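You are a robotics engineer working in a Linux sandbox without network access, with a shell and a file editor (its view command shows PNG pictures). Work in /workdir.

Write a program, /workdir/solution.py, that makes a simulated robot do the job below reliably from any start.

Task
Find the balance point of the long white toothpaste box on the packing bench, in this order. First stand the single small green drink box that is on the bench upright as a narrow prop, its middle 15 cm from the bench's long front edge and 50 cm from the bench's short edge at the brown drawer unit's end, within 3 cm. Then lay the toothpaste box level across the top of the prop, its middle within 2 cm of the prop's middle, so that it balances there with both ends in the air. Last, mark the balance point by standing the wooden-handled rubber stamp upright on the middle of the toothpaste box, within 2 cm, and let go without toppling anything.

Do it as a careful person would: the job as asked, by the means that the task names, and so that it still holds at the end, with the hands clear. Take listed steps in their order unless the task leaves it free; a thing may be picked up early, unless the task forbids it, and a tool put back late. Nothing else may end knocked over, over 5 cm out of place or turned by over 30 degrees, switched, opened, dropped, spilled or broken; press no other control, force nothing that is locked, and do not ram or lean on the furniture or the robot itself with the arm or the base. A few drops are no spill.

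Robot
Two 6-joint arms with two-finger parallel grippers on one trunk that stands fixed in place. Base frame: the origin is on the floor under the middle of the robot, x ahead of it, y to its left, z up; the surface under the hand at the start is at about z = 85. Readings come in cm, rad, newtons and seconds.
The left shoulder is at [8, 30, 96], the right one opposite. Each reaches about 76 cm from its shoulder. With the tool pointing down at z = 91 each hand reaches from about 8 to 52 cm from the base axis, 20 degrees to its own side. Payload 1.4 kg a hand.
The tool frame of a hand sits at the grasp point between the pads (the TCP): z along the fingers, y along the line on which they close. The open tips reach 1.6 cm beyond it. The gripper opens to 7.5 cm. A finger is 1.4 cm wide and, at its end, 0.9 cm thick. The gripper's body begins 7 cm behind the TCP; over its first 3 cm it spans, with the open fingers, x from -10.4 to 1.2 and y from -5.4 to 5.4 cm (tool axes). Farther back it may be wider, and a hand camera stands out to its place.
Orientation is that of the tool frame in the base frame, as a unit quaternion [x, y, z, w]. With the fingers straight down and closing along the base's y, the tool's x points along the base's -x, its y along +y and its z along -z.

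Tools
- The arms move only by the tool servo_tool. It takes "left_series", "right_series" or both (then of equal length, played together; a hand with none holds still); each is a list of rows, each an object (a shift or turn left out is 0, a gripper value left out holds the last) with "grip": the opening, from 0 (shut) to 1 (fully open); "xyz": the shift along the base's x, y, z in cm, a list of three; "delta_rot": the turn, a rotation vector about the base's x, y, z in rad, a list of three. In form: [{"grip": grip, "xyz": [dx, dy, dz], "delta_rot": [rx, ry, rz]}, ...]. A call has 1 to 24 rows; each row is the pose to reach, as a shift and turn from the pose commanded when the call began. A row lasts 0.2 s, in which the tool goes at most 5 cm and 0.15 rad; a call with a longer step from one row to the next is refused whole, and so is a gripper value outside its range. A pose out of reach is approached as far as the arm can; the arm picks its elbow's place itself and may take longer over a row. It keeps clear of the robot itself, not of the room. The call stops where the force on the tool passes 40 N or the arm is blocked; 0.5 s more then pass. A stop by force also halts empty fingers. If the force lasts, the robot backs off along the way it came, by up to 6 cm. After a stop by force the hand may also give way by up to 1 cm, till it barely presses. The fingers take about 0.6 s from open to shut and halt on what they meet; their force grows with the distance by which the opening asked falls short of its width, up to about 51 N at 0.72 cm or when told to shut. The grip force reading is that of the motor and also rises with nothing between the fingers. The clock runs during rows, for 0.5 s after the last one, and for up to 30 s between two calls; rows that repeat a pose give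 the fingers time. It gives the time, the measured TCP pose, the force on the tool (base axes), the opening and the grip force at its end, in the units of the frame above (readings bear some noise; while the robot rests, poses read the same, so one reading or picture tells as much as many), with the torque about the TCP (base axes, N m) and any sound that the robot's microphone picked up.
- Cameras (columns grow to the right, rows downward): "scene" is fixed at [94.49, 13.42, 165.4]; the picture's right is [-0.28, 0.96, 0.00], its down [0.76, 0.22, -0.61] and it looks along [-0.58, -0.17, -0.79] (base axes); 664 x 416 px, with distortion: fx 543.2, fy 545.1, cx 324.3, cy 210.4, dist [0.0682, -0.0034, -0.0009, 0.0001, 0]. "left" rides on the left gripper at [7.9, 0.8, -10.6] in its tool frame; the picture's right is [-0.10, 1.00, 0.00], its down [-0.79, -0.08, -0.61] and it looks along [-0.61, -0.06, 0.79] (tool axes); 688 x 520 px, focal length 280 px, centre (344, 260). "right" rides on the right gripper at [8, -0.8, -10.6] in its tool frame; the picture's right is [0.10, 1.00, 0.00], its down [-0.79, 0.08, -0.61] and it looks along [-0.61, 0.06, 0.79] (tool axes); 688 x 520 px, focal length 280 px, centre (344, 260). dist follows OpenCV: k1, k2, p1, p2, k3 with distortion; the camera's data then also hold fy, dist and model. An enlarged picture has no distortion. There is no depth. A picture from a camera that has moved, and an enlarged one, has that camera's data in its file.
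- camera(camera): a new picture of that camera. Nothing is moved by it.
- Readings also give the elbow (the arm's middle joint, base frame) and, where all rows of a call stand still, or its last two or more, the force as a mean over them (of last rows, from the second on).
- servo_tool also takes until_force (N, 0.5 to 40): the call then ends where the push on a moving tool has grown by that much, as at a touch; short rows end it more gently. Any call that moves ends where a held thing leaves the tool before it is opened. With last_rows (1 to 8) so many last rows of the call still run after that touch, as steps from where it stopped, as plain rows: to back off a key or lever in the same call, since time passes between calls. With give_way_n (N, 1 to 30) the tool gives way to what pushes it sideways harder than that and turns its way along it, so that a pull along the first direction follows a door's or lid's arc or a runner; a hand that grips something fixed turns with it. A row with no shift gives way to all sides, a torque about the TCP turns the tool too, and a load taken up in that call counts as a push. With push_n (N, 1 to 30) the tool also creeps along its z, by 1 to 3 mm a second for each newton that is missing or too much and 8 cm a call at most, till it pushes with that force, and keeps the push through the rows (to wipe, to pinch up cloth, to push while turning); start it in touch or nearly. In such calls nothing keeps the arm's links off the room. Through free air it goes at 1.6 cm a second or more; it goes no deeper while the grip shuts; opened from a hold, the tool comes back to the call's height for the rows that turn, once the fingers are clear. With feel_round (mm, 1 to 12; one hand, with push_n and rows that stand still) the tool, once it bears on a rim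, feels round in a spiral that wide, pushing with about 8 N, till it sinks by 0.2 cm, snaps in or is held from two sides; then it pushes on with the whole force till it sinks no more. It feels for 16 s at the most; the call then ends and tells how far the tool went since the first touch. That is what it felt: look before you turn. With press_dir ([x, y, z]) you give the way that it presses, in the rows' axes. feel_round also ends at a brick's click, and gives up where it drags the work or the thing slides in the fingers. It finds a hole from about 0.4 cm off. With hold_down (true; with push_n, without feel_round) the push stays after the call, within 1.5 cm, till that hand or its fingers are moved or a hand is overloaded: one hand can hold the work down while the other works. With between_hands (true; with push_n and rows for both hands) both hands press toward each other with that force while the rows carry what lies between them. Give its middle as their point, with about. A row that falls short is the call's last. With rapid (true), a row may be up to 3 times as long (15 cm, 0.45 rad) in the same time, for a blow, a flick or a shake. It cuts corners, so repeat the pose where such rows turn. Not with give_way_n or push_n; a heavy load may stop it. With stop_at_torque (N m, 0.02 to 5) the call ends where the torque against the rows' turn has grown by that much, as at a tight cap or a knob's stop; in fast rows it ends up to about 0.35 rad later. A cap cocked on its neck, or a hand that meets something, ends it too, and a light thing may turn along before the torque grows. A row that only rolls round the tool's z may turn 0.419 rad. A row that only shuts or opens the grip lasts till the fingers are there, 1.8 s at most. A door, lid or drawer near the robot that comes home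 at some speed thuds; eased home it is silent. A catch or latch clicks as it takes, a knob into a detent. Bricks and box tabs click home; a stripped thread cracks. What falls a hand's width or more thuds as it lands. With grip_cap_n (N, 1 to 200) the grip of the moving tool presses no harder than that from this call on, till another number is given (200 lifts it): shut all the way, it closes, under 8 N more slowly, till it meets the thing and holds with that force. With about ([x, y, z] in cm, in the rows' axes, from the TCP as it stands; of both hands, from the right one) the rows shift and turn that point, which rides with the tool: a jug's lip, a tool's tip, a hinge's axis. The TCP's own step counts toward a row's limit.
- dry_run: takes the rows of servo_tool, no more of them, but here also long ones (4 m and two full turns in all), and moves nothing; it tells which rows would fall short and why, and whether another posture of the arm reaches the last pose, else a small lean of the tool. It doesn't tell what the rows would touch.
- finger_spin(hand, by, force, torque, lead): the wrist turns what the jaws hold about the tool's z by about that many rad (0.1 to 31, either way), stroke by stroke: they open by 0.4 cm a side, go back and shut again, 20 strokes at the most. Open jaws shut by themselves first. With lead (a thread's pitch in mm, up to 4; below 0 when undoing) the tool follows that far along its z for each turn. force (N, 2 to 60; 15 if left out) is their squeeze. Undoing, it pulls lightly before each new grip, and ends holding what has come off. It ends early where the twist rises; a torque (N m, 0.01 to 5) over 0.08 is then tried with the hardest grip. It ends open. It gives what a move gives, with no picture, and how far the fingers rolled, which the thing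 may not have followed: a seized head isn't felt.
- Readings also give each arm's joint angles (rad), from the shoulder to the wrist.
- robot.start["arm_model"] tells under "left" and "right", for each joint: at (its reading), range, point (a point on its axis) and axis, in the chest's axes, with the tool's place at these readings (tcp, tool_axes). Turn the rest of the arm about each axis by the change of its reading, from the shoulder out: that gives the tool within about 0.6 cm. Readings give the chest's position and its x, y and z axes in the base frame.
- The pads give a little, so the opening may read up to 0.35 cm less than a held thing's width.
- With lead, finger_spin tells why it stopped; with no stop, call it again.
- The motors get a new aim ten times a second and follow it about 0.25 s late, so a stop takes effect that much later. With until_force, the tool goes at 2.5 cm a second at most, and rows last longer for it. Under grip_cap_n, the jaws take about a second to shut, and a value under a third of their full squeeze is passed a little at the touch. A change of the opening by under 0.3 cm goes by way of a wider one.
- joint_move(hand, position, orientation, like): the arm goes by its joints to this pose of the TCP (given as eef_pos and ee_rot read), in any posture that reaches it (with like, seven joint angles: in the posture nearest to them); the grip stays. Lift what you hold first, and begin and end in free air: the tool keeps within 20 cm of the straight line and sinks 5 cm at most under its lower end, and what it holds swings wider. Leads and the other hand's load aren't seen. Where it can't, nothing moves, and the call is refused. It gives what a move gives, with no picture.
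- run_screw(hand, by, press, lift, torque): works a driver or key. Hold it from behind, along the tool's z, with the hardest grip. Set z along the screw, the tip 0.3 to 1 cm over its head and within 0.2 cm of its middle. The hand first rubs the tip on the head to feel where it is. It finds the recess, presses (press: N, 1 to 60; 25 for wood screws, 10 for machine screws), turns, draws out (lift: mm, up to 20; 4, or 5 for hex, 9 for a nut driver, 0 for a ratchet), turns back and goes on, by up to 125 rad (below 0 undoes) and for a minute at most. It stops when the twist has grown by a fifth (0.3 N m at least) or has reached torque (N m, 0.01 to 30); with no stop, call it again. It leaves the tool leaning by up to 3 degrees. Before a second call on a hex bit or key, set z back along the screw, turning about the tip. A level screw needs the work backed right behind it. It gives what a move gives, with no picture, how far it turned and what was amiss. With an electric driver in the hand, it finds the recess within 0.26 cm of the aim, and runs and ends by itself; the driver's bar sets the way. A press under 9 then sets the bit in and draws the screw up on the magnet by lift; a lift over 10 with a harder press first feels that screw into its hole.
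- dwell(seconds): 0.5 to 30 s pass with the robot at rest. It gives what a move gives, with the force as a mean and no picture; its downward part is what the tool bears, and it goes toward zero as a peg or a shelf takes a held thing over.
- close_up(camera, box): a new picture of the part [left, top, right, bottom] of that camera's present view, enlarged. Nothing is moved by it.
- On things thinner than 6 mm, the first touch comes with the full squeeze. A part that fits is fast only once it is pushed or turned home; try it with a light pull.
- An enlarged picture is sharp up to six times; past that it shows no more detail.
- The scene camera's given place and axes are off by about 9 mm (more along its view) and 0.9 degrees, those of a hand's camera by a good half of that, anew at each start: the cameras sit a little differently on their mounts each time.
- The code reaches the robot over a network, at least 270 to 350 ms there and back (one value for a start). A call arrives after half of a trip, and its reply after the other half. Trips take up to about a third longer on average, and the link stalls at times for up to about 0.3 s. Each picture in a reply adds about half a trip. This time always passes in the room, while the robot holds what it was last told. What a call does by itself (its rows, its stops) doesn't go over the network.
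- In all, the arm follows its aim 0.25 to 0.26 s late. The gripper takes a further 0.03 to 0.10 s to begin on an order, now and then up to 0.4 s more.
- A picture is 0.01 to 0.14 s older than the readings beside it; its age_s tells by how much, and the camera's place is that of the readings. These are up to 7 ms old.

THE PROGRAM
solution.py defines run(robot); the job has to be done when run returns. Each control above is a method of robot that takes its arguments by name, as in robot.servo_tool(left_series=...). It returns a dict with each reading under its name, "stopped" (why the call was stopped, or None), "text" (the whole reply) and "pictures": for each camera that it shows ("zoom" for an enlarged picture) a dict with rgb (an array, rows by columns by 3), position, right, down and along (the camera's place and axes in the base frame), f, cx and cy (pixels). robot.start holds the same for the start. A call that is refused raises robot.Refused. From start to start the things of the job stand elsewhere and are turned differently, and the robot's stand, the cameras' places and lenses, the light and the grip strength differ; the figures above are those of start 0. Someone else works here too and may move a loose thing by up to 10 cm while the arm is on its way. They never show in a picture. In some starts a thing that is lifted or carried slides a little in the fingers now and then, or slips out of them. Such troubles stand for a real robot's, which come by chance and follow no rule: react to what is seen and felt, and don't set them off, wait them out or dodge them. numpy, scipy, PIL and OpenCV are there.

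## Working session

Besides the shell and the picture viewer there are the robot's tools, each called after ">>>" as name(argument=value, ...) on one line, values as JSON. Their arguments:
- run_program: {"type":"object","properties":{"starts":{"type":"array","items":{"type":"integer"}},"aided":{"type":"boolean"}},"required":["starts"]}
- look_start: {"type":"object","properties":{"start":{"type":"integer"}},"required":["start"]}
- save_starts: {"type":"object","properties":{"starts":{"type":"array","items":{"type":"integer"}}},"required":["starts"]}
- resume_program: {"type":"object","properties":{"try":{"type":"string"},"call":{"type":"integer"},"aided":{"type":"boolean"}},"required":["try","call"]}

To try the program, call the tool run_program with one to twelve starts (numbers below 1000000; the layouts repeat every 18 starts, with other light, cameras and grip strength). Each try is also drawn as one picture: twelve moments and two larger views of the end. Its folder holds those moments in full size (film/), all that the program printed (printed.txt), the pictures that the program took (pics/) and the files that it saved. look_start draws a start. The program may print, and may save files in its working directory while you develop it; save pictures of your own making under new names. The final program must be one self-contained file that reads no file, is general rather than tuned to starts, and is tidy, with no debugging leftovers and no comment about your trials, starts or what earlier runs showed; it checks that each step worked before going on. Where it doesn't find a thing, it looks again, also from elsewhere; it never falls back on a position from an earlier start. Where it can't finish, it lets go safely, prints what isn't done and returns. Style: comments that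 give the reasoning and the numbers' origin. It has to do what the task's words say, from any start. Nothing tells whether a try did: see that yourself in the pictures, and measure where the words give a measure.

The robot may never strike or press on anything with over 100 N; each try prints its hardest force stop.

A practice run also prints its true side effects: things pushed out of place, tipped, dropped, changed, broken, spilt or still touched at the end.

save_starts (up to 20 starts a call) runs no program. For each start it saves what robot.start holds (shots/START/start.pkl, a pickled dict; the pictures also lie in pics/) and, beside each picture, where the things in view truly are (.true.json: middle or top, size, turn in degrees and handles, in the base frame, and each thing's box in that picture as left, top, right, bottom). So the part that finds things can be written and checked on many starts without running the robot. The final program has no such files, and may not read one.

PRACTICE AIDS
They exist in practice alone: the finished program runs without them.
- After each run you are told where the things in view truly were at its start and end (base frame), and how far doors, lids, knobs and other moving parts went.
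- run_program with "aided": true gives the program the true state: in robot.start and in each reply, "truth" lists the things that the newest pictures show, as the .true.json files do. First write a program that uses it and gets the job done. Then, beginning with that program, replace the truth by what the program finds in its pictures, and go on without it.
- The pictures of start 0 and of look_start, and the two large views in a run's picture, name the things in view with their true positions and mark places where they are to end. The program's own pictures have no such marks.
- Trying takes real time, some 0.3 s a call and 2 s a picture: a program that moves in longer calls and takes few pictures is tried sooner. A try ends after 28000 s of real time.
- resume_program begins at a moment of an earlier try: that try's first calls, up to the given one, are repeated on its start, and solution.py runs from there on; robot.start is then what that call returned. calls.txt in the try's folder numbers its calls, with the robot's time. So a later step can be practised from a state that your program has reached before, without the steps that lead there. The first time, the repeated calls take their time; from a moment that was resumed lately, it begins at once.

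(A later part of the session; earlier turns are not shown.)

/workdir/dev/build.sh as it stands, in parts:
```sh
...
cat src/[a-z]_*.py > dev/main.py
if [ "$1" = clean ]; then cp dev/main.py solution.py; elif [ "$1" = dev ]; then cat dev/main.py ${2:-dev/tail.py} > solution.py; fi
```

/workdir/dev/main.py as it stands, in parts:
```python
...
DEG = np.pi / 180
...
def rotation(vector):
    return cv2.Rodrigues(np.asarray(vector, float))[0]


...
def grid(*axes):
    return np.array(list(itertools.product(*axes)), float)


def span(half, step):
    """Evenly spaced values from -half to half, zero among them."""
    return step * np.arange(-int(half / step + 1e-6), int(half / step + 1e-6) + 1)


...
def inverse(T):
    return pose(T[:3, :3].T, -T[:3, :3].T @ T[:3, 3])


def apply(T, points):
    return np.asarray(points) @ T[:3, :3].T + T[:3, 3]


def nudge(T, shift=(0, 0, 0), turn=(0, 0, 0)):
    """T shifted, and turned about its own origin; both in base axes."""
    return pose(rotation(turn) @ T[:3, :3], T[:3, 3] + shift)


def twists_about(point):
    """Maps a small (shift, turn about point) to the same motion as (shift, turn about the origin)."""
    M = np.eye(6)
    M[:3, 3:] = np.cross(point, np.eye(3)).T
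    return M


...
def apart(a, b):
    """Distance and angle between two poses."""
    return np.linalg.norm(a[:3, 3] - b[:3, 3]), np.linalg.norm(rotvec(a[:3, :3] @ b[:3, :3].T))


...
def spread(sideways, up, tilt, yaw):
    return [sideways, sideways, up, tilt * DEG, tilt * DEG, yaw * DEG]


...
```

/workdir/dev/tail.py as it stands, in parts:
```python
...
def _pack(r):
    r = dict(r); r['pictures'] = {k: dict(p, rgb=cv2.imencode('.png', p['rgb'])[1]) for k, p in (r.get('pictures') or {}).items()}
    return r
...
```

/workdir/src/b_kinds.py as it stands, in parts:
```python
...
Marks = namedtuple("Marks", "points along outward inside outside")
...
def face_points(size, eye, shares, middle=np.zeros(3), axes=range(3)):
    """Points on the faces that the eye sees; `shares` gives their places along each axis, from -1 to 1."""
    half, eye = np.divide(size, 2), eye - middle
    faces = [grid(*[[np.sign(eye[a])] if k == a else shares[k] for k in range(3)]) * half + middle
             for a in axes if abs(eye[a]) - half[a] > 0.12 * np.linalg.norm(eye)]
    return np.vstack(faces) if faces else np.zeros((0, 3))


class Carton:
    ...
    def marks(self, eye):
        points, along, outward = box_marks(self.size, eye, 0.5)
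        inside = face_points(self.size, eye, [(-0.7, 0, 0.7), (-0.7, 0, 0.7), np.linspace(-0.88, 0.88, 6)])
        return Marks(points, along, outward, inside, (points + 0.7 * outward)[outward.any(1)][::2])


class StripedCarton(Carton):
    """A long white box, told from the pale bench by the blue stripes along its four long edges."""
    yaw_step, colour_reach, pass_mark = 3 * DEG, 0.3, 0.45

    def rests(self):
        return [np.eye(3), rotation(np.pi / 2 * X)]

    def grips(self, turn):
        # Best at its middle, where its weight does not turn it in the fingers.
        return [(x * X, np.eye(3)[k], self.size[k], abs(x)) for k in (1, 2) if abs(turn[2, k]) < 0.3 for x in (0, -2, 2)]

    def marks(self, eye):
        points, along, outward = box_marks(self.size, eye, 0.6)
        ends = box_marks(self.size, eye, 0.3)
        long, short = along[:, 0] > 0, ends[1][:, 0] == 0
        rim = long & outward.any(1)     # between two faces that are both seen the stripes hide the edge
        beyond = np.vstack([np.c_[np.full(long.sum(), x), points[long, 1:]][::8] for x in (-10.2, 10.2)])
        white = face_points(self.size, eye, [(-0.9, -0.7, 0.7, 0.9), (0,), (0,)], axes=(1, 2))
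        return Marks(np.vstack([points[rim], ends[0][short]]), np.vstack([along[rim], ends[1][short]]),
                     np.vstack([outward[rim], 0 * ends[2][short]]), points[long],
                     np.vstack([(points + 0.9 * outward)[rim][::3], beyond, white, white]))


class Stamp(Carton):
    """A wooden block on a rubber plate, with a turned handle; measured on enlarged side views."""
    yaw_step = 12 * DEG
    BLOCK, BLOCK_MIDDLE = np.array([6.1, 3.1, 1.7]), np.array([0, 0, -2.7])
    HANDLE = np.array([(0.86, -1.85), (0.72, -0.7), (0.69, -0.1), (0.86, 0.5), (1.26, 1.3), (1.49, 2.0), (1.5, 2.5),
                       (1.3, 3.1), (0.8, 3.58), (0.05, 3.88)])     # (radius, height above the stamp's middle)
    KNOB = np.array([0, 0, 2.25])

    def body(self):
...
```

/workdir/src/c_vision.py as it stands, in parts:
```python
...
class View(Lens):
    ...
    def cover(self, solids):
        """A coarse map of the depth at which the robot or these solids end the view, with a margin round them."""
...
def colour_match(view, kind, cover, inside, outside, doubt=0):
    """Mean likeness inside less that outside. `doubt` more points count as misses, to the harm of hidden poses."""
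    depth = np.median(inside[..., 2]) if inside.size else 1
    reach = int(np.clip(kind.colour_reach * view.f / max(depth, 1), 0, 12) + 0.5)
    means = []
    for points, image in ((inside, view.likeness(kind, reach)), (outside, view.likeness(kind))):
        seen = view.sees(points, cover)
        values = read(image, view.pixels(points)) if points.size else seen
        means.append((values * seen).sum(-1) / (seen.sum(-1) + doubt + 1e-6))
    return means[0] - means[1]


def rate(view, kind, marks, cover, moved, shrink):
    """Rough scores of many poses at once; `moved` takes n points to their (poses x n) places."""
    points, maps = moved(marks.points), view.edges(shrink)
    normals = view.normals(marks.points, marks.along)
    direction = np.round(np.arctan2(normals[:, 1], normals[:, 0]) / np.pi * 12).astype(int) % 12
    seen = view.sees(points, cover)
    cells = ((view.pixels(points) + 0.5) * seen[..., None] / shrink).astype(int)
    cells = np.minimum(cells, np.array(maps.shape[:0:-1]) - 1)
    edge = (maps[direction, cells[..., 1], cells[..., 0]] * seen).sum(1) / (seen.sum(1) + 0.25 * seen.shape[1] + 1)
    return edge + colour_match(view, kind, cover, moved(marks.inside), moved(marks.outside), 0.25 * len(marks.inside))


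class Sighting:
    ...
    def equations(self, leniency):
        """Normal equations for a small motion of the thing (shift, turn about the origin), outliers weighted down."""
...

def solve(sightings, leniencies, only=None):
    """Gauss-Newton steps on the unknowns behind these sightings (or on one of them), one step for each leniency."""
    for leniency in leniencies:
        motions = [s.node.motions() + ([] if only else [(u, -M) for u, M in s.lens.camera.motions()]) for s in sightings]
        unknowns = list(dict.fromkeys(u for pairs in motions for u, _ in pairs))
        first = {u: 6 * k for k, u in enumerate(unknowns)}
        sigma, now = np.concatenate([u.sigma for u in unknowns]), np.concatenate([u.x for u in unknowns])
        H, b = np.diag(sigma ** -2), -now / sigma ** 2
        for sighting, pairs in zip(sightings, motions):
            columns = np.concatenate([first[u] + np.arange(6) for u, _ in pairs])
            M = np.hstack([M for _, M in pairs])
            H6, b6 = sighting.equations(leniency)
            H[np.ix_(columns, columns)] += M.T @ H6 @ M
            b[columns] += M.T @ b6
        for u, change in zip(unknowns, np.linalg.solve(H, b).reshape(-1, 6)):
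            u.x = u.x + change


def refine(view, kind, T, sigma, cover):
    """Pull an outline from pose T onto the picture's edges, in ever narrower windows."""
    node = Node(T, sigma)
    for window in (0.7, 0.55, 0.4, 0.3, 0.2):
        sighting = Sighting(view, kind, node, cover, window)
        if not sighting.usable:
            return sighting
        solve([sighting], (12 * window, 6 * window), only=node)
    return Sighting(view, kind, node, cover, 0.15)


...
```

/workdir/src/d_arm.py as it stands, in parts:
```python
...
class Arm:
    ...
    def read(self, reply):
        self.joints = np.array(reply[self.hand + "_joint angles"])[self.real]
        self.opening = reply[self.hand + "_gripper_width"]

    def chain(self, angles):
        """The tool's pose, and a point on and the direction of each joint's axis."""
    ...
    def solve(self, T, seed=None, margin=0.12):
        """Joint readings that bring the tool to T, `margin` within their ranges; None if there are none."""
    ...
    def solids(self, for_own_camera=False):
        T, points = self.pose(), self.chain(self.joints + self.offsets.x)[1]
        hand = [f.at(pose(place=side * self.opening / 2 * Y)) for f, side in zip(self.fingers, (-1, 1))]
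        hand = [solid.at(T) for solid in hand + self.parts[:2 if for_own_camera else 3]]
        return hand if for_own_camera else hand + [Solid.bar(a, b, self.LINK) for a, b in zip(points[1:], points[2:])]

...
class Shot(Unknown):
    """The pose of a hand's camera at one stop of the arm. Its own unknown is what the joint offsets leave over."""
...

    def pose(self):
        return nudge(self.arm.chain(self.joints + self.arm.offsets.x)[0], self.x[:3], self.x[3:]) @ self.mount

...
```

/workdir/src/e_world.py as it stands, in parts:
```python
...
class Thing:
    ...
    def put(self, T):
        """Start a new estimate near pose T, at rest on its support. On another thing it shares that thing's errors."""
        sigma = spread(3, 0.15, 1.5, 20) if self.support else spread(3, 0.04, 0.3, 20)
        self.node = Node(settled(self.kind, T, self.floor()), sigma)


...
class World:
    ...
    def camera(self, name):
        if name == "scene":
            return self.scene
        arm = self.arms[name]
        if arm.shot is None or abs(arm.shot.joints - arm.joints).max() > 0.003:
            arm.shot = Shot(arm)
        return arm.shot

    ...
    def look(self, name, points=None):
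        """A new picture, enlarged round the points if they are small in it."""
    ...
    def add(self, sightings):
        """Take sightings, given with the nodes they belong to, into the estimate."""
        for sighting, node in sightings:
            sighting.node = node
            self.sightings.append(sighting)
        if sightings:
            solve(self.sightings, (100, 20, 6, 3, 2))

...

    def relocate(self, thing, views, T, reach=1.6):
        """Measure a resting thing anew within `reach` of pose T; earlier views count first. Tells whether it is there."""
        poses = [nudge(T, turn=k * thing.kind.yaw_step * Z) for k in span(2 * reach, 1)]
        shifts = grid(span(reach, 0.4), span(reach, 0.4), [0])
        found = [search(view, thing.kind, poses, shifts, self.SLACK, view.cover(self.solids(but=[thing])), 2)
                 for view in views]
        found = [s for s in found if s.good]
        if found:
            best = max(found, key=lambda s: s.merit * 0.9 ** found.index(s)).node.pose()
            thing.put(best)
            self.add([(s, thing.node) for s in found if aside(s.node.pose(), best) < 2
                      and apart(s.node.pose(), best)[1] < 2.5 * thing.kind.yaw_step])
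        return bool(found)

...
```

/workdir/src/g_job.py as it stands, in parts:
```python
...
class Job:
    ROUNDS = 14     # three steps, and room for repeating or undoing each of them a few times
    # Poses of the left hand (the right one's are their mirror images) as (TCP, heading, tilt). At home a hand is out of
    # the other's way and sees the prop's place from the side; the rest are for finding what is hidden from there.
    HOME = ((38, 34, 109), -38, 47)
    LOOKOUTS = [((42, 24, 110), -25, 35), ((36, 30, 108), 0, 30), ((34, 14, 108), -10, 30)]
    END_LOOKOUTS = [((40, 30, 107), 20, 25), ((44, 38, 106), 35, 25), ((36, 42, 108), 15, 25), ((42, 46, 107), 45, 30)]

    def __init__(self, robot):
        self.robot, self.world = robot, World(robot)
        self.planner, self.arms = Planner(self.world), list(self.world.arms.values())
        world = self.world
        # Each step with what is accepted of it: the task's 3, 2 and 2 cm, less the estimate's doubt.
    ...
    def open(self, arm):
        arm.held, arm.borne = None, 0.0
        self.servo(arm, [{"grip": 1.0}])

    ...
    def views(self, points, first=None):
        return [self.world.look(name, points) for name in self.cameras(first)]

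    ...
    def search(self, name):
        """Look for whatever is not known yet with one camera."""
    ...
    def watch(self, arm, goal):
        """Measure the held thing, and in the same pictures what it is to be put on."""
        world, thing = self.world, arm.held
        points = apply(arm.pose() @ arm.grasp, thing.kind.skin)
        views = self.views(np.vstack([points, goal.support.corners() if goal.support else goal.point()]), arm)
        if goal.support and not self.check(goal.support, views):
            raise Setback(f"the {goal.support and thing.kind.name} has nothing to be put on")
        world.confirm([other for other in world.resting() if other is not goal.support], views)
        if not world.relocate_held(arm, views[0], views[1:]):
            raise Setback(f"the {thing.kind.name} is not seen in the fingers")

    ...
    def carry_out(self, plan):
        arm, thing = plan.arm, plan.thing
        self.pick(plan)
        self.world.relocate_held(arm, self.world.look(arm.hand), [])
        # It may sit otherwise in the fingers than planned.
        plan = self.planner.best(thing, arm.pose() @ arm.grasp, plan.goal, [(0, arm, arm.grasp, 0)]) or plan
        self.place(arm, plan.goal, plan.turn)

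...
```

```bash
cd /workdir && head -120 runs/009_start0/trace.txt | cut -c1-220
```

```text
[  3  10s]     reach right (38.0 -34.0 109.0 y-142 l133.0) miss [0.19 0.02 0.52] 0.6 deg
[  4  16s]     reach left (38.0 34.0 109.0 y142 l133.0) miss [ 0.07 -0.04  0.34] 0.6 deg
[  5  16s]   front (33.5 0.0 85.0 y1 l0.0)
[  6  16s]   relocate drink box (60.2 -3.1 91.3 y5 l0.1) s0.58 true [61.1, -1.9, 91.2] y-176.0 t0 err [-0.87 -1.2   0.05]
[  7  16s]   relocate toothpaste box (53.1 13.0 86.9 y5 l0.0) s0.80 true [55.5, 14.1, 86.9] y4.0 t0 err [-2.37 -1.11 -0.  ]
[  8  16s]   relocate stamp (48.8 -18.9 88.9 y57 l0.1) s0.80 true [50.4, -16.7, 88.9] y60.0 t0 err [-1.58 -2.15 -0.  ]
[  8  16s]   relocate pink box (71.2 -1.2 90.0 y83 l0.0) s0.82
[  8  16s]   relocate pink box (69.3 14.9 90.0 y93 l0.0) s0.79
[  8  16s] review 
        drink box (60.0 -3.4 91.2 y5 l0.0) n1 true [61.1, -1.9, 91.2] y-176.0 t0 err [-1.1  -1.49  0.05] 
        toothpaste box (53.5 12.8 86.9 y5 l0.1) n1 true [55.5, 14.1, 86.9] y4.0 t0 err [-2.  -1.3 -0. ] 
        stamp (49.2 -18.6 88.9 y56 l0.1) n1 true [50.4, -16.7, 88.9] y60.0 t0 err [-1.17 -1.91 -0.  ] None
[ 10  16s]   calibrate left True [ 0.31 -0.21  0.24  0.58  0.89 -0.59] [-0.4   0.41 -0.32] [-0.71 -0.7  -0.45]
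[ 13  16s]   calibrate right True [ 0.2   1.47 -0.42  2.36  0.15 -1.54] [-0.74  0.27 -0.54] [-0.76 -0.74 -0.89]
[ 15  56s]     reach left (40.0 30.0 107.0 y-160 l155.0) miss [-0.13  0.07  0.22] 0.9 deg
[ 16  56s]   end [48.3] None
[ 17  60s]     reach left (44.0 38.0 106.0 y-145 l155.0) miss [ 0.01 -0.33  0.15] 0.5 deg
[ 18  60s]   end [48.4, 48.4] [49.67 -1.6  85.  ]
[ 19  66s]     reach left (38.0 34.0 109.0 y142 l133.0) miss [ 0.2   0.37 -0.39] 1.5 deg
[ 19  66s] PLAN drink box right cost 1.6 tilt 55 to [49.67 -1.6  85.  ]
[ 20  73s]     reach right (55.1 -2.6 102.0 y-177 l125.0) miss [-0.09 -0.22  0.27] 1.0 deg
[ 23  73s]   relocate drink box (60.1 -2.5 91.2 y4 l0.1) r0.88 s0.59 true [61.1, -1.9, 91.2] y-176.0 t0 err [-1.   -0.57  0.05]
[ 24  77s]     reach right (54.4 -2.9 103.0 y-174 l125.1) miss [0.1  0.14 0.28] 0.8 deg
[ 25  78s]     reach right (54.4 -2.9 97.8 y-176 l125.1) miss [ 0.07  0.2  -0.03] 0.6 deg
[ 28  78s]   relocate drink box (60.2 -2.6 91.3 y4 l0.1) r0.93 l0.83 s0.57 true [61.1, -1.9, 91.2] y-176.0 t0 err [-0.92 -0.66  0.05]
[ 31  84s]     reach right (54.5 -2.9 97.8 y-177 l125.0) miss [ 0.13 -0.08  0.11] 0.3 deg
[ 33  87s]     reach right (60.2 -2.6 94.5 y-177 l125.0) miss [0.1  0.01 0.15] 0.3 deg
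[ 36  87s]   relocate drink box (60.3 -2.5 91.3 y3 l0.2) r0.92 l0.84 s0.55 true [61.1, -1.9, 91.2] y-176.0 t0 err [-0.78 -0.64  0.05]
[ 37  90s]     reach right (60.3 -2.5 93.8 y-177 l125.2) miss [-0.04  0.09  0.04] 0.6 deg
[ 40  90s]   relocate drink box (60.3 -2.5 91.2 y3 l0.2) r0.92 l0.84 s0.53 true [61.1, -1.9, 91.2] y-176.0 t0 err [-0.76 -0.65  0.05]
[ 43 100s]     reach right (60.5 -2.5 97.2 y-176 l125.1) miss [ 0.01 -0.11 -0.02] 0.3 deg
[ 43 100s] picked width 3.65
[ 44 100s]   held (60.3 -2.6 94.7 y3 l1.1) r0.93 grasp [2.1  0.02 1.28] true [61.1, -1.9, 94.4] yNone tNone err [-0.75 -0.74  0.3 ]
[ 45 105s]     reach right (49.2 -1.4 97.2 y-131 l124.4) miss [ 0.09  0.16 -0.22] 0.5 deg
[ 48 105s]   held (49.1 -1.5 94.3 y49 l0.1) r0.92 l0.86 s0.86 grasp [ 2.13 -0.    1.28] true [49.9, -1.0, 94.3] yNone tNone err [-0.84 -0.53  0.01]
[ 52 113s]     reach right (49.3 -1.4 96.2 y-132 l125.2) miss [-0.06 -0.03  0.23] 0.3 deg
[ 55 113s]   held (49.0 -1.6 94.0 y49 l0.3) r0.91 l0.86 s0.88 grasp [ 2.13 -0.01  1.26] true [49.9, -1.0, 94.0] yNone tNone err [-0.89 -0.58 -0.01]
[ 55 113s]   lined up 2.5 [-0.08 -0.05  2.74]
[ 59 121s]     reach right (49.2 -1.4 94.7 y-132 l125.1) miss [ 0.01 -0.03 -0.23] 0.2 deg
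[ 62 121s]   held (49.0 -1.6 92.0 y48 l0.3) r0.91 l0.86 s0.85 grasp [ 2.12 -0.04  1.36] true [50.0, -1.0, 91.9] yNone tNone err [-1.   -0.65  0.08]
[ 62 121s]   lined up 1.0 [ 0.   -0.15  0.73]
[ 65 128s]   lowered gap -0.03
[ 69 129s]   held (49.0 -1.5 91.3 y48 l0.3) r0.91 l0.86 s0.88 grasp [ 2.09 -0.05  1.33] true [50.0, -0.8, 91.2] yNone tNone err [-1.04 -0.66  0.09]
[ 71 137s]     reach right (45.2 -5.5 97.8 y-133 l124.6) miss [ 0.47  0.43 -0.23] 0.4 deg
[ 74 137s] review 
        drink box (49.0 -1.4 91.3 y48 l0.1) n3 true [50.1, -0.8, 91.2] yNone tNone err [-1.1  -0.58  0.07] 
        toothpaste box (54.5 13.5 86.9 y3 l0.2) n9 true [55.5, 14.1, 86.9] y4.0 t0 err [-1.01 -0.56  0.02] 
        stamp (49.1 -17.3 88.9 y56 l0.1) n15 true [50.4, -16.7, 88.9] y60.0 t0 err [-1.3  -0.62 -0.02] [49.   -1.46 85.  ]
[ 75 144s]     reach right (38.0 -34.0 109.0 y-142 l133.0) miss [-0.19 -0.24 -0.32] 0.8 deg
[ 75 144s] PLAN toothpaste box left cost 3.5 tilt 45 to [49.   -1.38 97.52]
[ 76 150s]     reach left (49.5 13.3 102.0 y-177 l135.0) miss [-0.29  0.18  0.04] 0.6 deg
[ 79 150s]   relocate toothpaste box (54.9 13.5 86.9 y3 l0.0) l0.81 r0.66 s0.86 true [55.5, 14.1, 86.9] y4.0 t0 err [-0.62 -0.6  -0.02]
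[ 80 155s]     reach left (49.9 13.2 92.3 y-177 l134.9) miss [ 0.28 -0.51  0.65] 1.0 deg
[ 83 155s]   relocate toothpaste box (55.1 13.4 86.9 y3 l0.1) l0.49 r0.68 s0.85 true [55.5, 14.1, 86.9] y4.0 t0 err [-0.4  -0.72 -0.02]
[ 85 160s]     reach left (50.2 13.1 92.3 y-177 l135.0) miss [-0.08  0.11 -0.3 ] 0.6 deg
[ 87 164s]     reach left (55.1 13.4 88.1 y-177 l135.0) miss [-0.02 -0.02  0.06] 0.2 deg
[ 90 164s]   relocate toothpaste box (54.9 13.4 86.9 y4 l0.1) r0.68 s0.86 true [55.5, 14.1, 86.9] y4.0 t0 err [-0.63 -0.74 -0.  ]
[ 94 170s]     reach left (54.9 13.4 87.4 y-176 l135.0) miss [ 0.    0.05 -0.28] 0.2 deg
[ 97 170s]   relocate toothpaste box (55.0 13.4 86.9 y3 l0.1) r0.69 s0.89 true [55.5, 14.1, 86.9] y4.0 t0 err [-0.49 -0.67 -0.04]
[ 99 177s]     reach left (54.7 13.4 90.5 y-176 l135.5) miss [-0.29  0.23 -0.67] 1.2 deg
[ 99 177s] picked width 4.12
[100 177s]   held FAILED
[101 183s]     reach left (51.9 6.2 103.0 y139 l135.4) miss [ 0.44 -0.    0.29] 1.3 deg
[102 185s]     reach left (49.3 -1.3 103.1 y139 l135.4) miss [-0.35  0.17  0.89] 1.4 deg
[105 185s]   held (47.4 -0.1 103.8 y-42 l3.0) l0.49 r0.58 s0.65 grasp [ 1.95 -0.06 -1.84] true [50.0, -1.1, 103.8] y-41.0 t1 err [-2.61  1.04  0.01]
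[106 191s]     reach left (51.5 -3.2 102.0 y137 l134.7) miss [ 0.1  -0.1   0.02] 0.3 deg
[109 191s]   held (48.8 -1.1 105.6 y-45 l7.1) l0.60 r0.50 grasp [-0.07 -0.31 -3.8 ] true [52.1, -2.5, 101.8] y-40.0 t4 err [-3.25  1.36  3.77]
[113 201s]     reach left (51.5 -2.6 98.9 y138 l141.7) miss [ 0.55 -0.4   0.86] 2.1 deg
[116 201s]   held (51.2 -3.1 101.9 y-39 l2.5) l0.67 r0.50 s0.48 grasp [-0.91 -0.24 -2.77] true [53.1, -3.0, 98.9] y-37.0 t6 err [-1.92 -0.07  2.99]
[119 210s]     reach left (50.4 -1.9 99.2 y138 l141.7) miss [-0.12  0.08  0.12] 0.5 deg
[122 210s]   held (50.2 -3.1 102.4 y-45 l4.1) l0.73 r0.46 grasp [-2.35 -0.67 -2.73] true [51.0, -1.5, 99.0] y-40.0 t7 err [-0.77 -1.64  3.37]
[126 220s]     reach left (49.5 -0.7 98.4 y142 l144.9) miss [ 0.61 -0.33 -0.02] 1.5 deg
[129 220s]   relocate drink box FAILED
[129 220s] SETBACK the toothpaste box has nothing to be put on
[133 228s]     reach left (49.4 -0.1 100.7 y141 l143.5) miss [ 0.07 -0.06 -0.53] 0.5 deg
[138 228s]   relocate drink box (43.0 3.9 87.0 y-131 l90.1) s0.74 true [43.8, 4.4, 87.1] yNone tNone err [-0.84 -0.48 -0.1 ]
[138 228s] review 
        drink box (43.0 3.9 87.0 y-131 l90.1) n1 true [43.8, 4.4, 87.1] yNone tNone err [-0.84 -0.48 -0.1 ] 
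        toothpaste box (50.2 -3.1 102.4 y-45 l4.1) n2 true [50.6, 0.0, 99.7] y-38.0 t9 err [-0.37 -3.14  2.67] 
        stamp (49.4 -17.4 88.9 y56 l0.3) n26 true [50.4, -16.7, 88.9] y60.0 t0 err [-1.01 -0.67 -0.04] [49.45 -1.64 85.  ]
[139 228s]   held (49.3 -0.8 103.3 y-44 l4.3) l0.70 grasp [-2.19 -0.9  -2.27] true [50.6, 0.0, 99.7] y-38.0 t9 err [-1.25 -0.84  3.59]
[139 228s] SETBACK no place to put the toothpaste box down
[141 242s]     reach left (49.5 0.2 102.2 y141 l144.5) miss [-0.06 -0.01 -0.08] 0.5 deg
[144 242s] review 
        drink box (43.0 3.9 87.0 y-131 l90.5) n3 true [43.8, 4.4, 87.1] yNone tNone err [-0.81 -0.52 -0.07] 
        toothpaste box (49.3 -0.8 103.3 y-44 l4.3) n1 true [50.6, -0.1, 101.7] y-38.0 t9 err [-1.29 -0.73  1.61] 
        stamp (49.4 -17.4 88.9 y56 l0.3) n29 true [50.4, -16.7, 88.9] y60.0 t0 err [-1.03 -0.69 -0.05] [49.42 -1.65 85.  ]
[145 242s]   held (49.1 -0.9 105.3 y-45 l6.2) l0.71 grasp [-2.06 -0.99 -2.08] true [50.6, -0.1, 101.7] y-38.0 t9 err [-1.48 -0.78  3.57]
[145 242s] SETBACK no place to put the toothpaste box down
[146 250s]     reach left (49.4 0.2 104.4 y141 l144.6) miss [ 0.    0.01 -0.07] 0.1 deg
[149 250s] review 
        drink box (43.0 3.9 87.1 y-130 l90.9) n5 true [43.8, 4.4, 87.1] yNone tNone err [-0.81 -0.51 -0.05] 
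        toothpaste box (49.1 -0.9 105.3 y-45 l6.2) n1 true [50.6, -0.1, 103.7] y-38.0 t9 err [-1.5  -0.77  1.58] 
        stamp (49.4 -17.4 88.8 y56 l0.2) n32 true [50.4, -16.7, 88.9] y60.0 t0 err [-1.04 -0.69 -0.05] [49.41 -1.64 85.  ]
[150 250s]   held (49.2 -1.0 107.2 y-46 l7.2) l0.72 grasp [-2.05 -1.05 -2.11] true [50.6, -0.1, 103.7] y-38.0 t9 err [-1.41 -0.93  3.51]
[150 250s] SETBACK no place to put the toothpaste box down
[150 250s] SETBACK a pose is out of the left arm's reach
[150 250s] SETBACK a pose is out of the left arm's reach
[150 250s] SETBACK a pose is out of the left arm's reach
[150 250s] SETBACK a pose is out of the left arm's reach
[150 250s] SETBACK a pose is out of the left arm's reach
[150 250s] SETBACK a pose is out of the left arm's reach
[150 250s] SETBACK a pose is out of the left arm's reach
[150 250s] SETBACK a pose is out of the left arm's reach
[150 250s] SETBACK a pose is out of the left arm's reach
```

```bash
cd /workdir && cat > dev/ov.py <<'E'
import sys,glob,cv2,numpy as np
# ov.py RUN cols scale n...
d=glob.glob('/workdir/runs/%s*'%sys.argv[1])[0]; cols=int(sys.argv[2]); sc=float(sys.argv[3])
ims=[cv2.imread('%s/ov/%03d.jpg'%(d,int(n))) for n in sys.argv[4:]]; ims=[i for i in ims if i is not None]
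h,w=520,688; S=np.zeros((h*((len(ims)+cols-1)//cols),w*cols,3),np.uint8)
for k,i in enumerate(ims): S[k//cols*h:k//cols*h+i.shape[0],k%cols*w:k%cols*w+i.shape[1]]=i
cv2.imwrite('/workdir/view/ov.png',cv2.resize(S,None,fx=sc,fy=sc,interpolation=cv2.INTER_AREA))
E
python3 dev/ov.py 009 3 0.8 77 81 88 100 103 104 105 107 108; ls -la runs/009_start0/log.pkl; du -sh runs/009_start0
```

```text
42M	runs/009_start0ls: cannot access 'runs/009_start0/log.pkl': No such file or directory
```

View /workdir/view/ov.png

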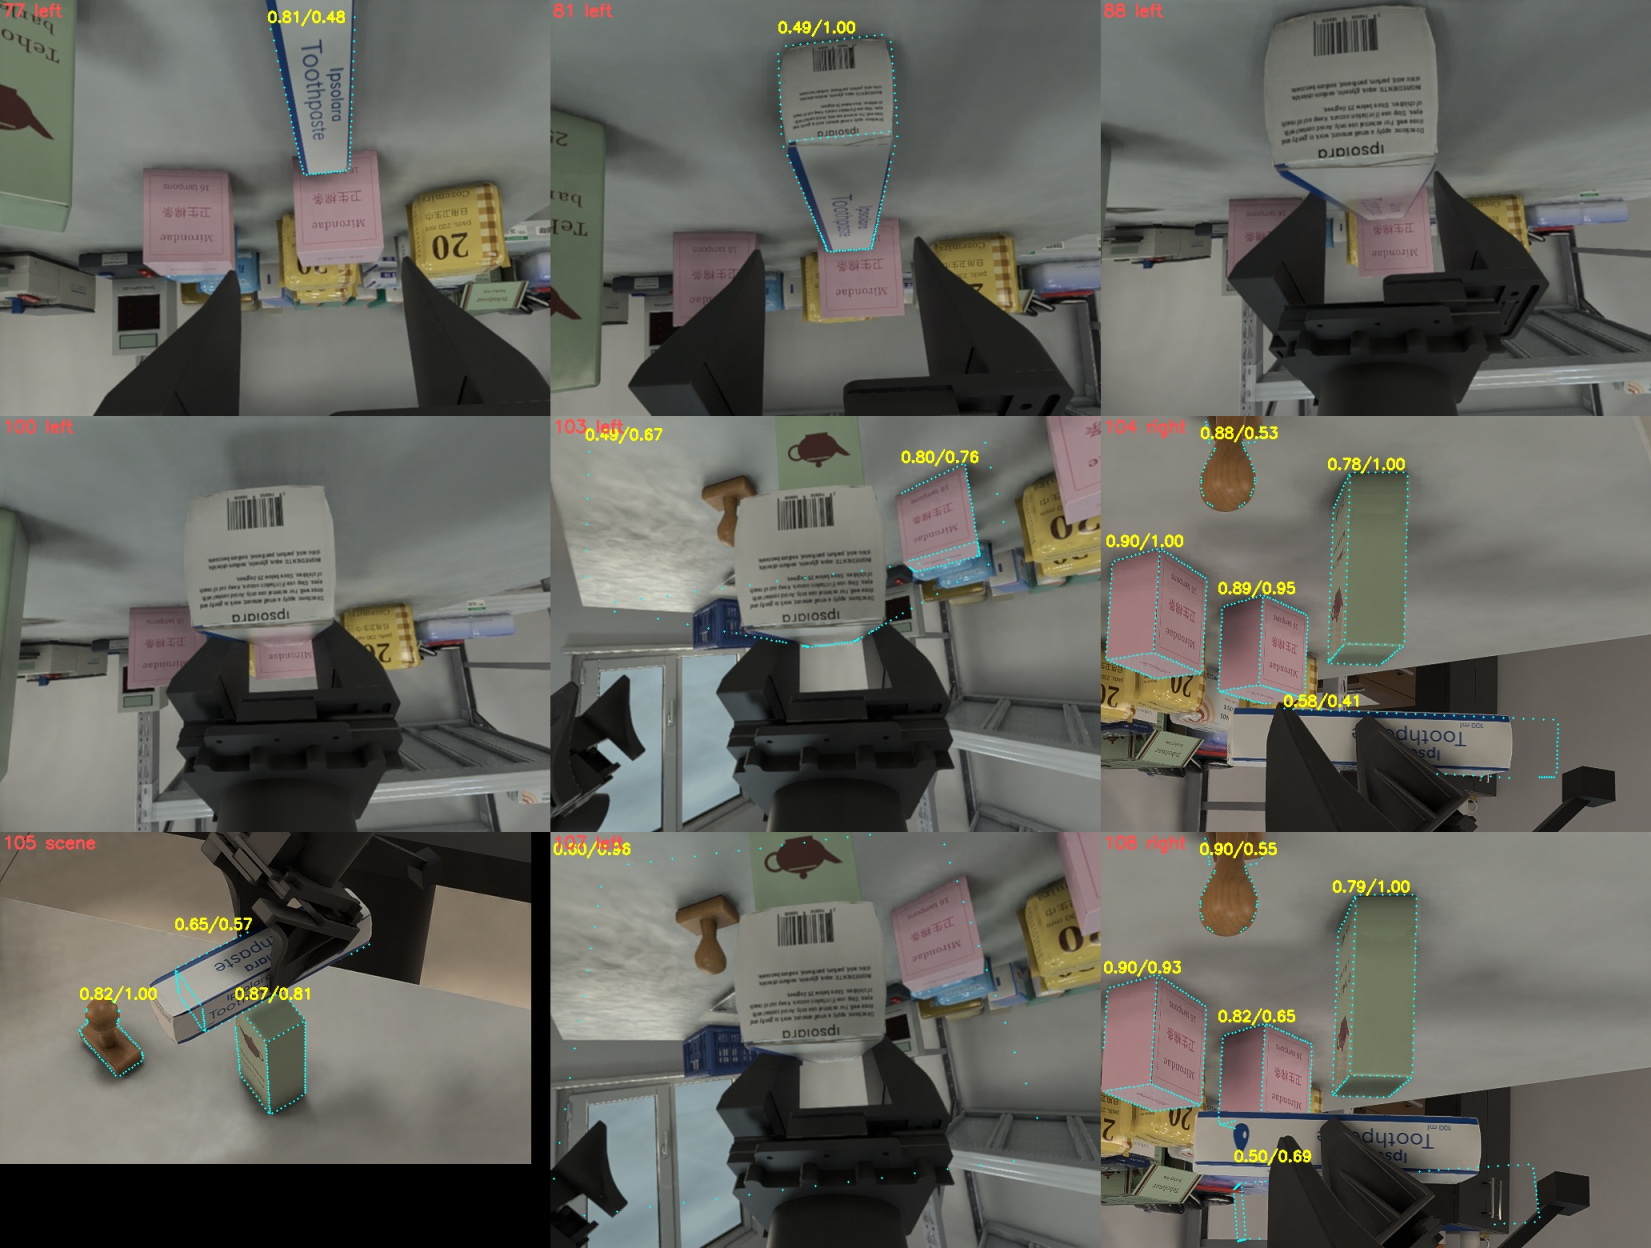

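```bash
cd /workdir && ls runs/009_start0/pics | sed -n 7,16p; ls runs/009_start0; python3 - <<'E'
p='src/b_kinds.py'; s=open(p).read()
s=s.replace("3 * DEG, 0.3, 0.45","3 * DEG, 0.3, 0.55")
old=s[s.index("        beyond = np.vstack([np.c_[np.full(long.sum()"):s.index("class Stamp(")]
new='''        beyond = np.vstack([np.c_[np.full(long.sum(), x), points[long, 1:]][::8] for x in (-10.2, 10.2)])
        white = face_points(self.size, eye, [(-0.9, -0.7, 0.7, 0.9), (0,), (0,)], axes=(1, 2))
        stripes = points[long] if len(white) else points[:0]    # seen end on, it shows none
        return Marks(np.vstack([points[rim], ends[0][short]]), np.vstack([along[rim], ends[1][short]]),
                     np.vstack([outward[rim], 0 * ends[2][short]]), stripes,
                     np.vstack([(points + 0.9 * outward)[rim][::3], beyond, white, white]))


'''
s=s.replace(old,new)
s=s.replace("if abs(eye[a]) - half[a] > 0.12 * np.linalg.norm(eye)]","if abs(eye[a]) - half[a] > 0.2 * np.linalg.norm(eye)]")
open(p,'w').write(s)

p='src/c_vision.py'; s=open(p).read()
s=s.replace('''    return edge + colour_match(''','''    if not len(marks.inside):
        return edge
    return edge + colour_match(''')
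s=s.replace("    depth = np.median(inside[..., 2]) if inside.size else 1\n","    depth = np.median(inside[..., 2])\n")
old=s[s.index("        motions = [s.node.motions()"):s.index("        for u, change in zip(unknowns")]
new='''        motions = [{} for _ in sightings]   # of each thing relative to the camera that saw it
        for s, motion in zip(sightings, motions):
            for u, M in s.node.motions() + ([] if only else [(u, -M) for u, M in s.lens.camera.motions()]):
                motion[u] = motion.get(u, 0) + M
        unknowns = list(dict.fromkeys(u for motion in motions for u in motion))
        first = {u: 6 * k for k, u in enumerate(unknowns)}
        sigma, now = np.concatenate([u.sigma for u in unknowns]), np.concatenate([u.x for u in unknowns])
        H, b = np.diag(sigma ** -2), -now / sigma ** 2
        for sighting, motion in zip(sightings, motions):
            columns, M = np.concatenate([first[u] + np.arange(6) for u in motion]), np.hstack(list(motion.values()))
            H6, b6 = sighting.equations(leniency)
            H[np.ix_(columns, columns)] += M.T @ H6 @ M
            b[columns] += M.T @ b6
'''
s=s.replace(old,new)
s=s.replace("def solve(sightings, leniencies, only=None):","def solve(sightings, leniencies, only=False):").replace("(or on one of them)","(or only on the things')").replace("only=node","only=True")
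open(p,'w').write(s)

p='src/d_arm.py'; s=open(p).read()
old=s[s.index("    def pose(self):\n        return nudge(self.arm.chain"):]
new='''    def tool(self):
        return nudge(self.arm.chain(self.joints + self.arm.offsets.x)[0], self.x[:3], self.x[3:])

    def pose(self):
        return self.tool() @ self.mount

    def motions(self):
        T, points, axes = self.arm.chain(self.joints + self.arm.offsets.x)
        return [(self, twists_about(T[:3, 3])), (self.arm.offsets, np.vstack([np.cross(points, axes).T, axes.T]))]


class Hold(Unknown):
    """The pose of a held thing at one Shot. The pads centre and square it; it can slide between them and turn about them."""

    def __init__(self, shot, guess):
        super().__init__([1.0, 0.12, 1.0, 2.5 * DEG, 5 * DEG, 2.5 * DEG])
        self.shot, self.guess = shot, pose(guess[:3, :3], guess[:3, 3] * [1, 0, 1])

    def grasp(self):
        return nudge(self.guess, self.x[:3], self.x[3:])

    def pose(self):
        return self.shot.tool() @ self.grasp()

    def motions(self):
        return [(self, twists_about(self.pose()[:3, 3]) @ np.kron(np.eye(2), self.shot.tool()[:3, :3]))] + self.shot.motions()
'''
s=s.replace(old,new)
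open(p,'w').write(s)

p='src/e_world.py'; s=open(p).read()
old=s[s.index("    def relocate(self"):]
new='''    def agreed(self, thing, views, T, poses, shifts, slack):
        """The pose that the views together bear out best, and their sightings of it. T and each view's own best are tried."""
        covers = [view.cover(self.solids(but=[thing])) for view in views]
        near = grid(*[span(0.8, 0.4)] * 3)      # the cameras may disagree by this much

        def borne_out(guess):
            found = [search(view, thing.kind, [guess], near, slack, cover) for view, cover in zip(views, covers)]
            return [s for s in found if s.good and apart(s.node.pose(), guess)[0] < 1.8]

        options = [borne_out(T)]
        if sum(s.merit for s in options[0]) < 0.7 * len(views):
            bests = [search(view, thing.kind, poses, shifts, slack, cover) for view, cover in zip(views, covers)]
            options += [borne_out(s.node.pose()) for s in bests if s.good]
        found = max(options, key=lambda found: sum(s.merit for s in found) * (1.05 if found is options[0] else 1))
        return max(found, key=lambda s: s.merit).node.pose() if found else None, found

    def relocate(self, thing, views, T, reach=1.6):
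        """Measure a resting thing anew within `reach` of pose T. Tells whether it is there."""
        poses = [nudge(T, turn=k * thing.kind.yaw_step * Z) for k in span(2 * reach, 1)]
        T, found = self.agreed(thing, views, T, poses, grid(span(reach, 0.4), span(reach, 0.4), [0]), self.SLACK)
        if found:
            thing.put(T)
            self.add([(s, thing.node) for s in found])
        return bool(found)

    def relocate_held(self, arm, views):
        """Measure how the held thing sits in the fingers. Tells whether it is seen there."""
        thing, shot = arm.held, self.camera(arm.hand)
        tool = shot.tool()
        poses = [tool @ pose(rotation(angle * Y)) @ arm.grasp for angle in span(30, 3) * DEG]
        shifts = grid(span(2.4, 0.4), [0], span(2.4, 0.4)) @ tool[:3, :3].T
        T, found = self.agreed(thing, views, tool @ arm.grasp, poses, shifts, spread(0.6, 0.6, 4, 5))
        if found:
            thing.node = Hold(shot, inverse(tool) @ T)
            self.add([(s, thing.node) for s in found])
            arm.grasp = thing.node.grasp()
        return bool(found)

'''
s=s.replace(old,new)
open(p,'w').write(s)

p='src/g_job.py'; s=open(p).read()
s=s.replace("HOME = ((38, 34, 109), -38, 47)","HOME = ((38, 34, 113), -38, 53)")
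s=s.replace("world.relocate_held(arm, views[0], views[1:])","world.relocate_held(arm, views)")
s=s.replace('''        self.world.relocate_held(arm, self.world.look(arm.hand), [])
        # It may sit otherwise in the fingers than planned.
''','''        self.world.relocate_held(arm, self.views(apply(arm.pose() @ arm.grasp, thing.kind.skin), arm))
        # It may sit otherwise in the fingers than planned.
''')
s=s.replace("            self.world.relocate_held(arm, self.world.look(arm.hand), [])","            self.world.relocate_held(arm, self.views(apply(arm.pose() @ arm.grasp, thing.kind.skin), arm))")
open(p,'w').write(s)

p='dev/tail.py'; s=open(p).read()
s=s.replace("dict(p, rgb=cv2.imencode('.png', p['rgb'])[1])","dict(p, rgb=None)")
open(p,'w').write(s)
E
dev/build.sh dev
```

```text
008_scene.json
008_scene.png
009_zoom.json
009_zoom.png
011_zoom.json
011_zoom.png
012_zoom.json
012_zoom.png
014_left.json
014_left.png
calls.txt
film
film.png
ov
pics
printed.txt
solution.py
trace.txt
```

>>> run_program(starts=[0], aided=true)

```text
start 0: the program ran to its end; ended at 350 s after 200 calls; force stops 0; side effects: none; picture: runs/010_start0/film.png
truly, at the start (base frame, cm): barley tea drink box middle [61.1, -1.9, 91.2], turned -176.0 degrees; packing bench top [72.5, -26.0, 85.0], turned -90.0 degrees; toothpaste box middle [55.5, 14.1, 86.9], turned 4.0 degrees; rubber stamp middle [50.4, -16.7, 88.9], turned 60.0 degrees; scale power switch middle [63.9, -36.2, 87.2], turned to -9.0 degrees (shut -9.0, open 9.0); bench scale tare button middle [63.9, -47.5, 86.9], slid to -0.0 (shut 0.0, open 0.2); pink tampon box middle [70.5, 16.0, 90.0], turned -87.0 degrees; bench scale middle [72.5, -42.0, 85.9], turned -90.0 degrees; goods-in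 card middle [70.5, -60.5, 85.0], turned -87.0 degrees; pink tampon box middle [72.0, 0.0, 90.0], turned -99.0 degrees
truly, at the end (base frame, cm): barley tea drink box middle [50.3, 0.1, 91.2]; packing bench top [72.5, -26.0, 85.0], turned -90.0 degrees; toothpaste box middle [50.2, -0.1, 99.3], turned -11.0 degrees; rubber stamp middle [50.6, -0.1, 105.1], turned 14.0 degrees; scale power switch middle [63.9, -36.2, 87.2], turned to -9.0 degrees (shut -9.0, open 9.0); bench scale tare button middle [63.9, -47.5, 86.9], slid to -0.0 (shut 0.0, open 0.2); bench scale middle [72.5, -42.0, 85.9], turned -90.0 degrees; pink tampon box middle [70.5, 16.0, 90.0], turned -87.0 degrees
truly, parts that move: scale power switch turns from -9 (shut) to 9 (open) degrees: -9 at the start, -9 to -9 on the way, -9 at the end; bench scale tare button slides from 0 (shut) to 2 (open) mm: -0 at the start, -0 to -0 on the way, -0 at the end; reader power switch turns from -9 (shut) to 9 (open) degrees: -9 at the start, -9 to -9 on the way, -9 at the end; reader clear key slides from 0 (shut) to 3 (open) mm: -0 at the start, -0 to -0 on the way, -0 at the end
Done: prop, toothpaste box and stamp stand.
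calls 200 cpu 135
```

```bash
cd /workdir; grep -v "    reach" runs/010_start0/trace.txt | sed -n '30,120p' | cut -c1-200; ls runs/010_start0
```

```text
[ 51 109s]   held (60.3 -2.7 94.1 y2 l0.7) r0.92 l0.84 s0.52 grasp [1.81 0.03 1.14] true [61.1, -2.1, 94.1] yNone tNone err [-0.77 -0.6  -0.03]
[ 55 114s]   held (49.3 -1.6 94.5 y32 l0.6) r0.90 l0.86 s0.88 grasp [ 1.8  -0.02  1.16] true [50.3, -0.9, 94.5] yNone tNone err [-0.97 -0.68  0.04]
[ 61 121s]   held (48.9 -0.7 93.8 y33 l0.4) r0.91 l0.81 s0.88 grasp [ 1.81 -0.03  1.12] true [50.0, 0.0, 93.8] yNone tNone err [-1.1  -0.66 -0.  ]
[ 61 121s]   lined up 2.5 [-0.09  0.11  2.55]
[ 65 126s]   held (48.9 -0.7 92.2 y33 l1.0) r0.89 l0.82 s0.88 grasp [ 1.83 -0.04  1.11] true [50.0, 0.0, 92.2] yNone tNone err [-1.08 -0.69  0.02]
[ 65 126s]   lined up 1.0 [-0.03  0.08  0.97]
[ 68 132s]   lowered gap 0.07
[ 72 134s]   held (49.1 -0.6 91.2 y33 l0.5) r0.89 l0.79 s0.87 grasp [ 1.82 -0.04  1.1 ] true [50.2, 0.1, 91.2] yNone tNone err [-1.08 -0.69  0.03]
[ 77 140s] review 
        drink box (49.0 -0.5 91.3 y33 l0.1) n3 true [50.2, 0.2, 91.2] yNone tNone err [-1.17 -0.74  0.06] 
        toothpaste box (54.5 13.5 86.9 y3 l0.1) n11 true [55.5, 14.1, 86.9] y4.0 t0 err [-1.01 -0.59  0.  ] 
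        stamp (49.1 -17.4 88.9 y56 l0.1) n15 true [50.4, -16.7, 88.9] y60.0 t0 err [-1.29 -0.7  -0.02] [48.96 -0.86 85.  ]
[ 78 149s] PLAN toothpaste box left cost 3.3 tilt 45 to [49.03 -0.54 97.52]
[ 82 155s]   relocate toothpaste box (55.1 13.3 86.9 y3 l0.1) l0.81 r0.67 s0.84 true [55.5, 14.1, 86.9] y4.0 t0 err [-0.4  -0.79 -0.01]
[ 86 161s]   relocate toothpaste box (55.1 13.3 86.9 y3 l0.0) r0.65 s0.86 true [55.5, 14.1, 86.9] y4.0 t0 err [-0.41 -0.76 -0.01]
[ 93 170s]   relocate toothpaste box (55.3 13.2 86.9 y3 l0.1) l0.61 r0.67 s0.90 true [55.5, 14.1, 86.9] y4.0 t0 err [-0.22 -0.93 -0.02]
[ 98 175s]   relocate toothpaste box (55.3 13.1 86.9 y3 l0.0) l0.59 r0.65 s0.90 true [55.5, 14.1, 86.9] y4.0 t0 err [-0.16 -0.96 -0.03]
[101 184s] picked width 4.12
[104 184s]   held (55.4 13.1 90.4 y3 l0.8) l0.61 r0.62 s0.75 grasp [ 0.39 -0.02  0.27] true [55.5, 14.0, 90.4] y4.0 t0 err [-0.15 -0.91 -0.01]
[109 194s]   held (49.5 -0.6 103.2 y-13 l8.2) l0.65 r0.83 s0.73 grasp [ 0.53 -0.01  0.26] true [49.9, 0.3, 103.3] y-12.0 t1 err [-0.35 -0.95 -0.05]
[113 203s]   held (49.8 -1.1 102.2 y-12 l3.0) l0.67 r0.66 s0.81 grasp [ 0.46 -0.01  0.2 ] true [50.2, -0.2, 102.2] y-11.0 t7 err [-0.37 -0.9   0.03]
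[119 214s]   held (49.8 -1.0 101.7 y-12 l0.8) l0.57 r0.70 s0.82 grasp [ 0.52 -0.13  0.28] true [50.2, -0.1, 101.7] y-11.0 t4 err [-0.42 -0.91 -0.  ]
[119 214s]   lined up 2.5 [-0.04 -0.05  2.26]
[126 226s]   held (49.8 -1.0 100.7 y-11 l0.5) l0.60 r0.70 s0.84 grasp [ 0.49 -0.1   0.31] true [50.2, 0.0, 100.7] y-10.0 t3 err [-0.38 -0.96  0.02]
[126 226s]   lined up 1.0 [-0.    0.03  1.28]
[130 236s]   lowered gap -0.22
[134 238s]   held (49.8 -1.3 99.3 y-12 l1.2) l0.61 r0.70 s0.82 grasp [ 0.46 -0.02  0.22] true [50.2, -0.3, 99.3] y-10.0 t2 err [-0.37 -0.95 -0.02]
[140 250s] review 
        drink box (49.8 -1.0 91.3 y33 l0.3) n12 true [50.3, 0.1, 91.2] yNone tNone err [-0.45 -1.1   0.08] 
        toothpaste box (49.8 -1.0 99.3 y-12 l0.7) n3 true [50.2, 0.0, 99.3] y-11.0 t0 err [-0.38 -1.03  0.03] 
        stamp (49.7 -18.0 88.9 y56 l0.2) n31 true [50.4, -16.7, 88.9] y60.0 t0 err [-0.71 -1.26 -0.05] [49.66 -1.87 85.  ]
[142 260s] PLAN stamp right cost 0.4 tilt 55 to [ 49.82  -1.03 101.29]
[146 268s]   relocate stamp (49.7 -18.0 88.9 y57 l0.1) r0.88 l0.67 s0.81 true [50.4, -16.7, 88.9] y60.0 t0 err [-0.69 -1.26 -0.01]
[150 273s]   relocate stamp (49.7 -18.0 88.9 y57 l0.1) r0.85 l0.68 s0.82 true [50.4, -16.7, 88.9] y60.0 t0 err [-0.67 -1.25 -0.01]
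[156 280s]   relocate stamp (49.7 -18.0 88.9 y57 l0.0) r0.85 l0.66 s0.81 true [50.4, -16.7, 88.9] y60.0 t0 err [-0.66 -1.25 -0.01]
[162 286s]   relocate stamp (49.7 -18.0 88.9 y57 l0.0) r0.84 l0.70 s0.81 true [50.4, -16.7, 88.9] y60.0 t0 err [-0.67 -1.27 -0.01]
[165 295s] picked width 3.00
[168 295s]   held (49.6 -17.9 92.3 y58 l1.3) r0.90 l0.94 s0.79 grasp [1.56 0.04 1.86] true [50.2, -16.7, 92.3] y60.0 t0 err [-0.56 -1.23 -0.05]
[173 306s]   held (49.5 -0.6 109.7 y14 l1.6) r0.89 l0.85 s0.94 grasp [1.65 0.04 1.55] true [49.6, 0.3, 109.8] y16.0 t3 err [-0.15 -0.94 -0.07]
[178 313s]   held (49.9 -1.1 107.5 y13 l1.5) r0.88 l0.85 s0.92 grasp [1.62 0.04 1.49] true [50.1, 0.0, 107.6] y14.0 t2 err [-0.2  -1.06 -0.08]
[178 313s]   lined up 2.5 [-0.05  0.06  2.29]
[183 320s]   held (50.1 -1.3 106.4 y13 l0.4) r0.88 l0.83 s0.94 grasp [1.62 0.04 1.54] true [50.3, -0.3, 106.5] y14.0 t1 err [-0.19 -1.05 -0.14]
[183 320s]   lined up 1.0 [ 0.14 -0.21  1.13]
[187 329s]   lowered gap -0.28
[191 330s]   held (50.4 -1.0 104.9 y13 l1.6) r0.86 l0.81 s0.89 grasp [1.85 0.02 1.4 ] true [50.5, 0.1, 105.0] y14.0 t0 err [-0.12 -1.13 -0.08]
[196 339s] review 
        drink box (50.0 -1.0 91.3 y33 l0.3) n13 true [50.3, 0.1, 91.2] yNone tNone err [-0.34 -1.06  0.08] 
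        toothpaste box (49.9 -1.1 99.4 y-12 l0.3) n14 true [50.2, -0.1, 99.3] y-11.0 t1 err [-0.26 -0.99  0.07] 
        stamp (50.3 -1.1 105.1 y13 l0.9) n3 true [50.6, -0.1, 105.1] y14.0 t1 err [-0.31 -1.05 -0.01] [49.76 -1.8  85.  ]
[200 348s] review 
        drink box (49.9 -1.0 91.3 y33 l0.3) n15 true [50.3, 0.1, 91.2] yNone tNone err [-0.41 -1.08  0.08] 
        toothpaste box (49.9 -1.1 99.4 y-12 l0.2) n17 true [50.2, -0.1, 99.3] y-11.0 t1 err [-0.34 -1.03  0.07] 
        stamp (50.2 -1.2 105.1 y13 l1.4) n6 true [50.6, -0.1, 105.1] y14.0 t1 err [-0.38 -1.09 -0.02] [49.7  -1.85 85.  ]
calls.txt
film
film.png
ov
pics
printed.txt
solution.py
trace.txt
```

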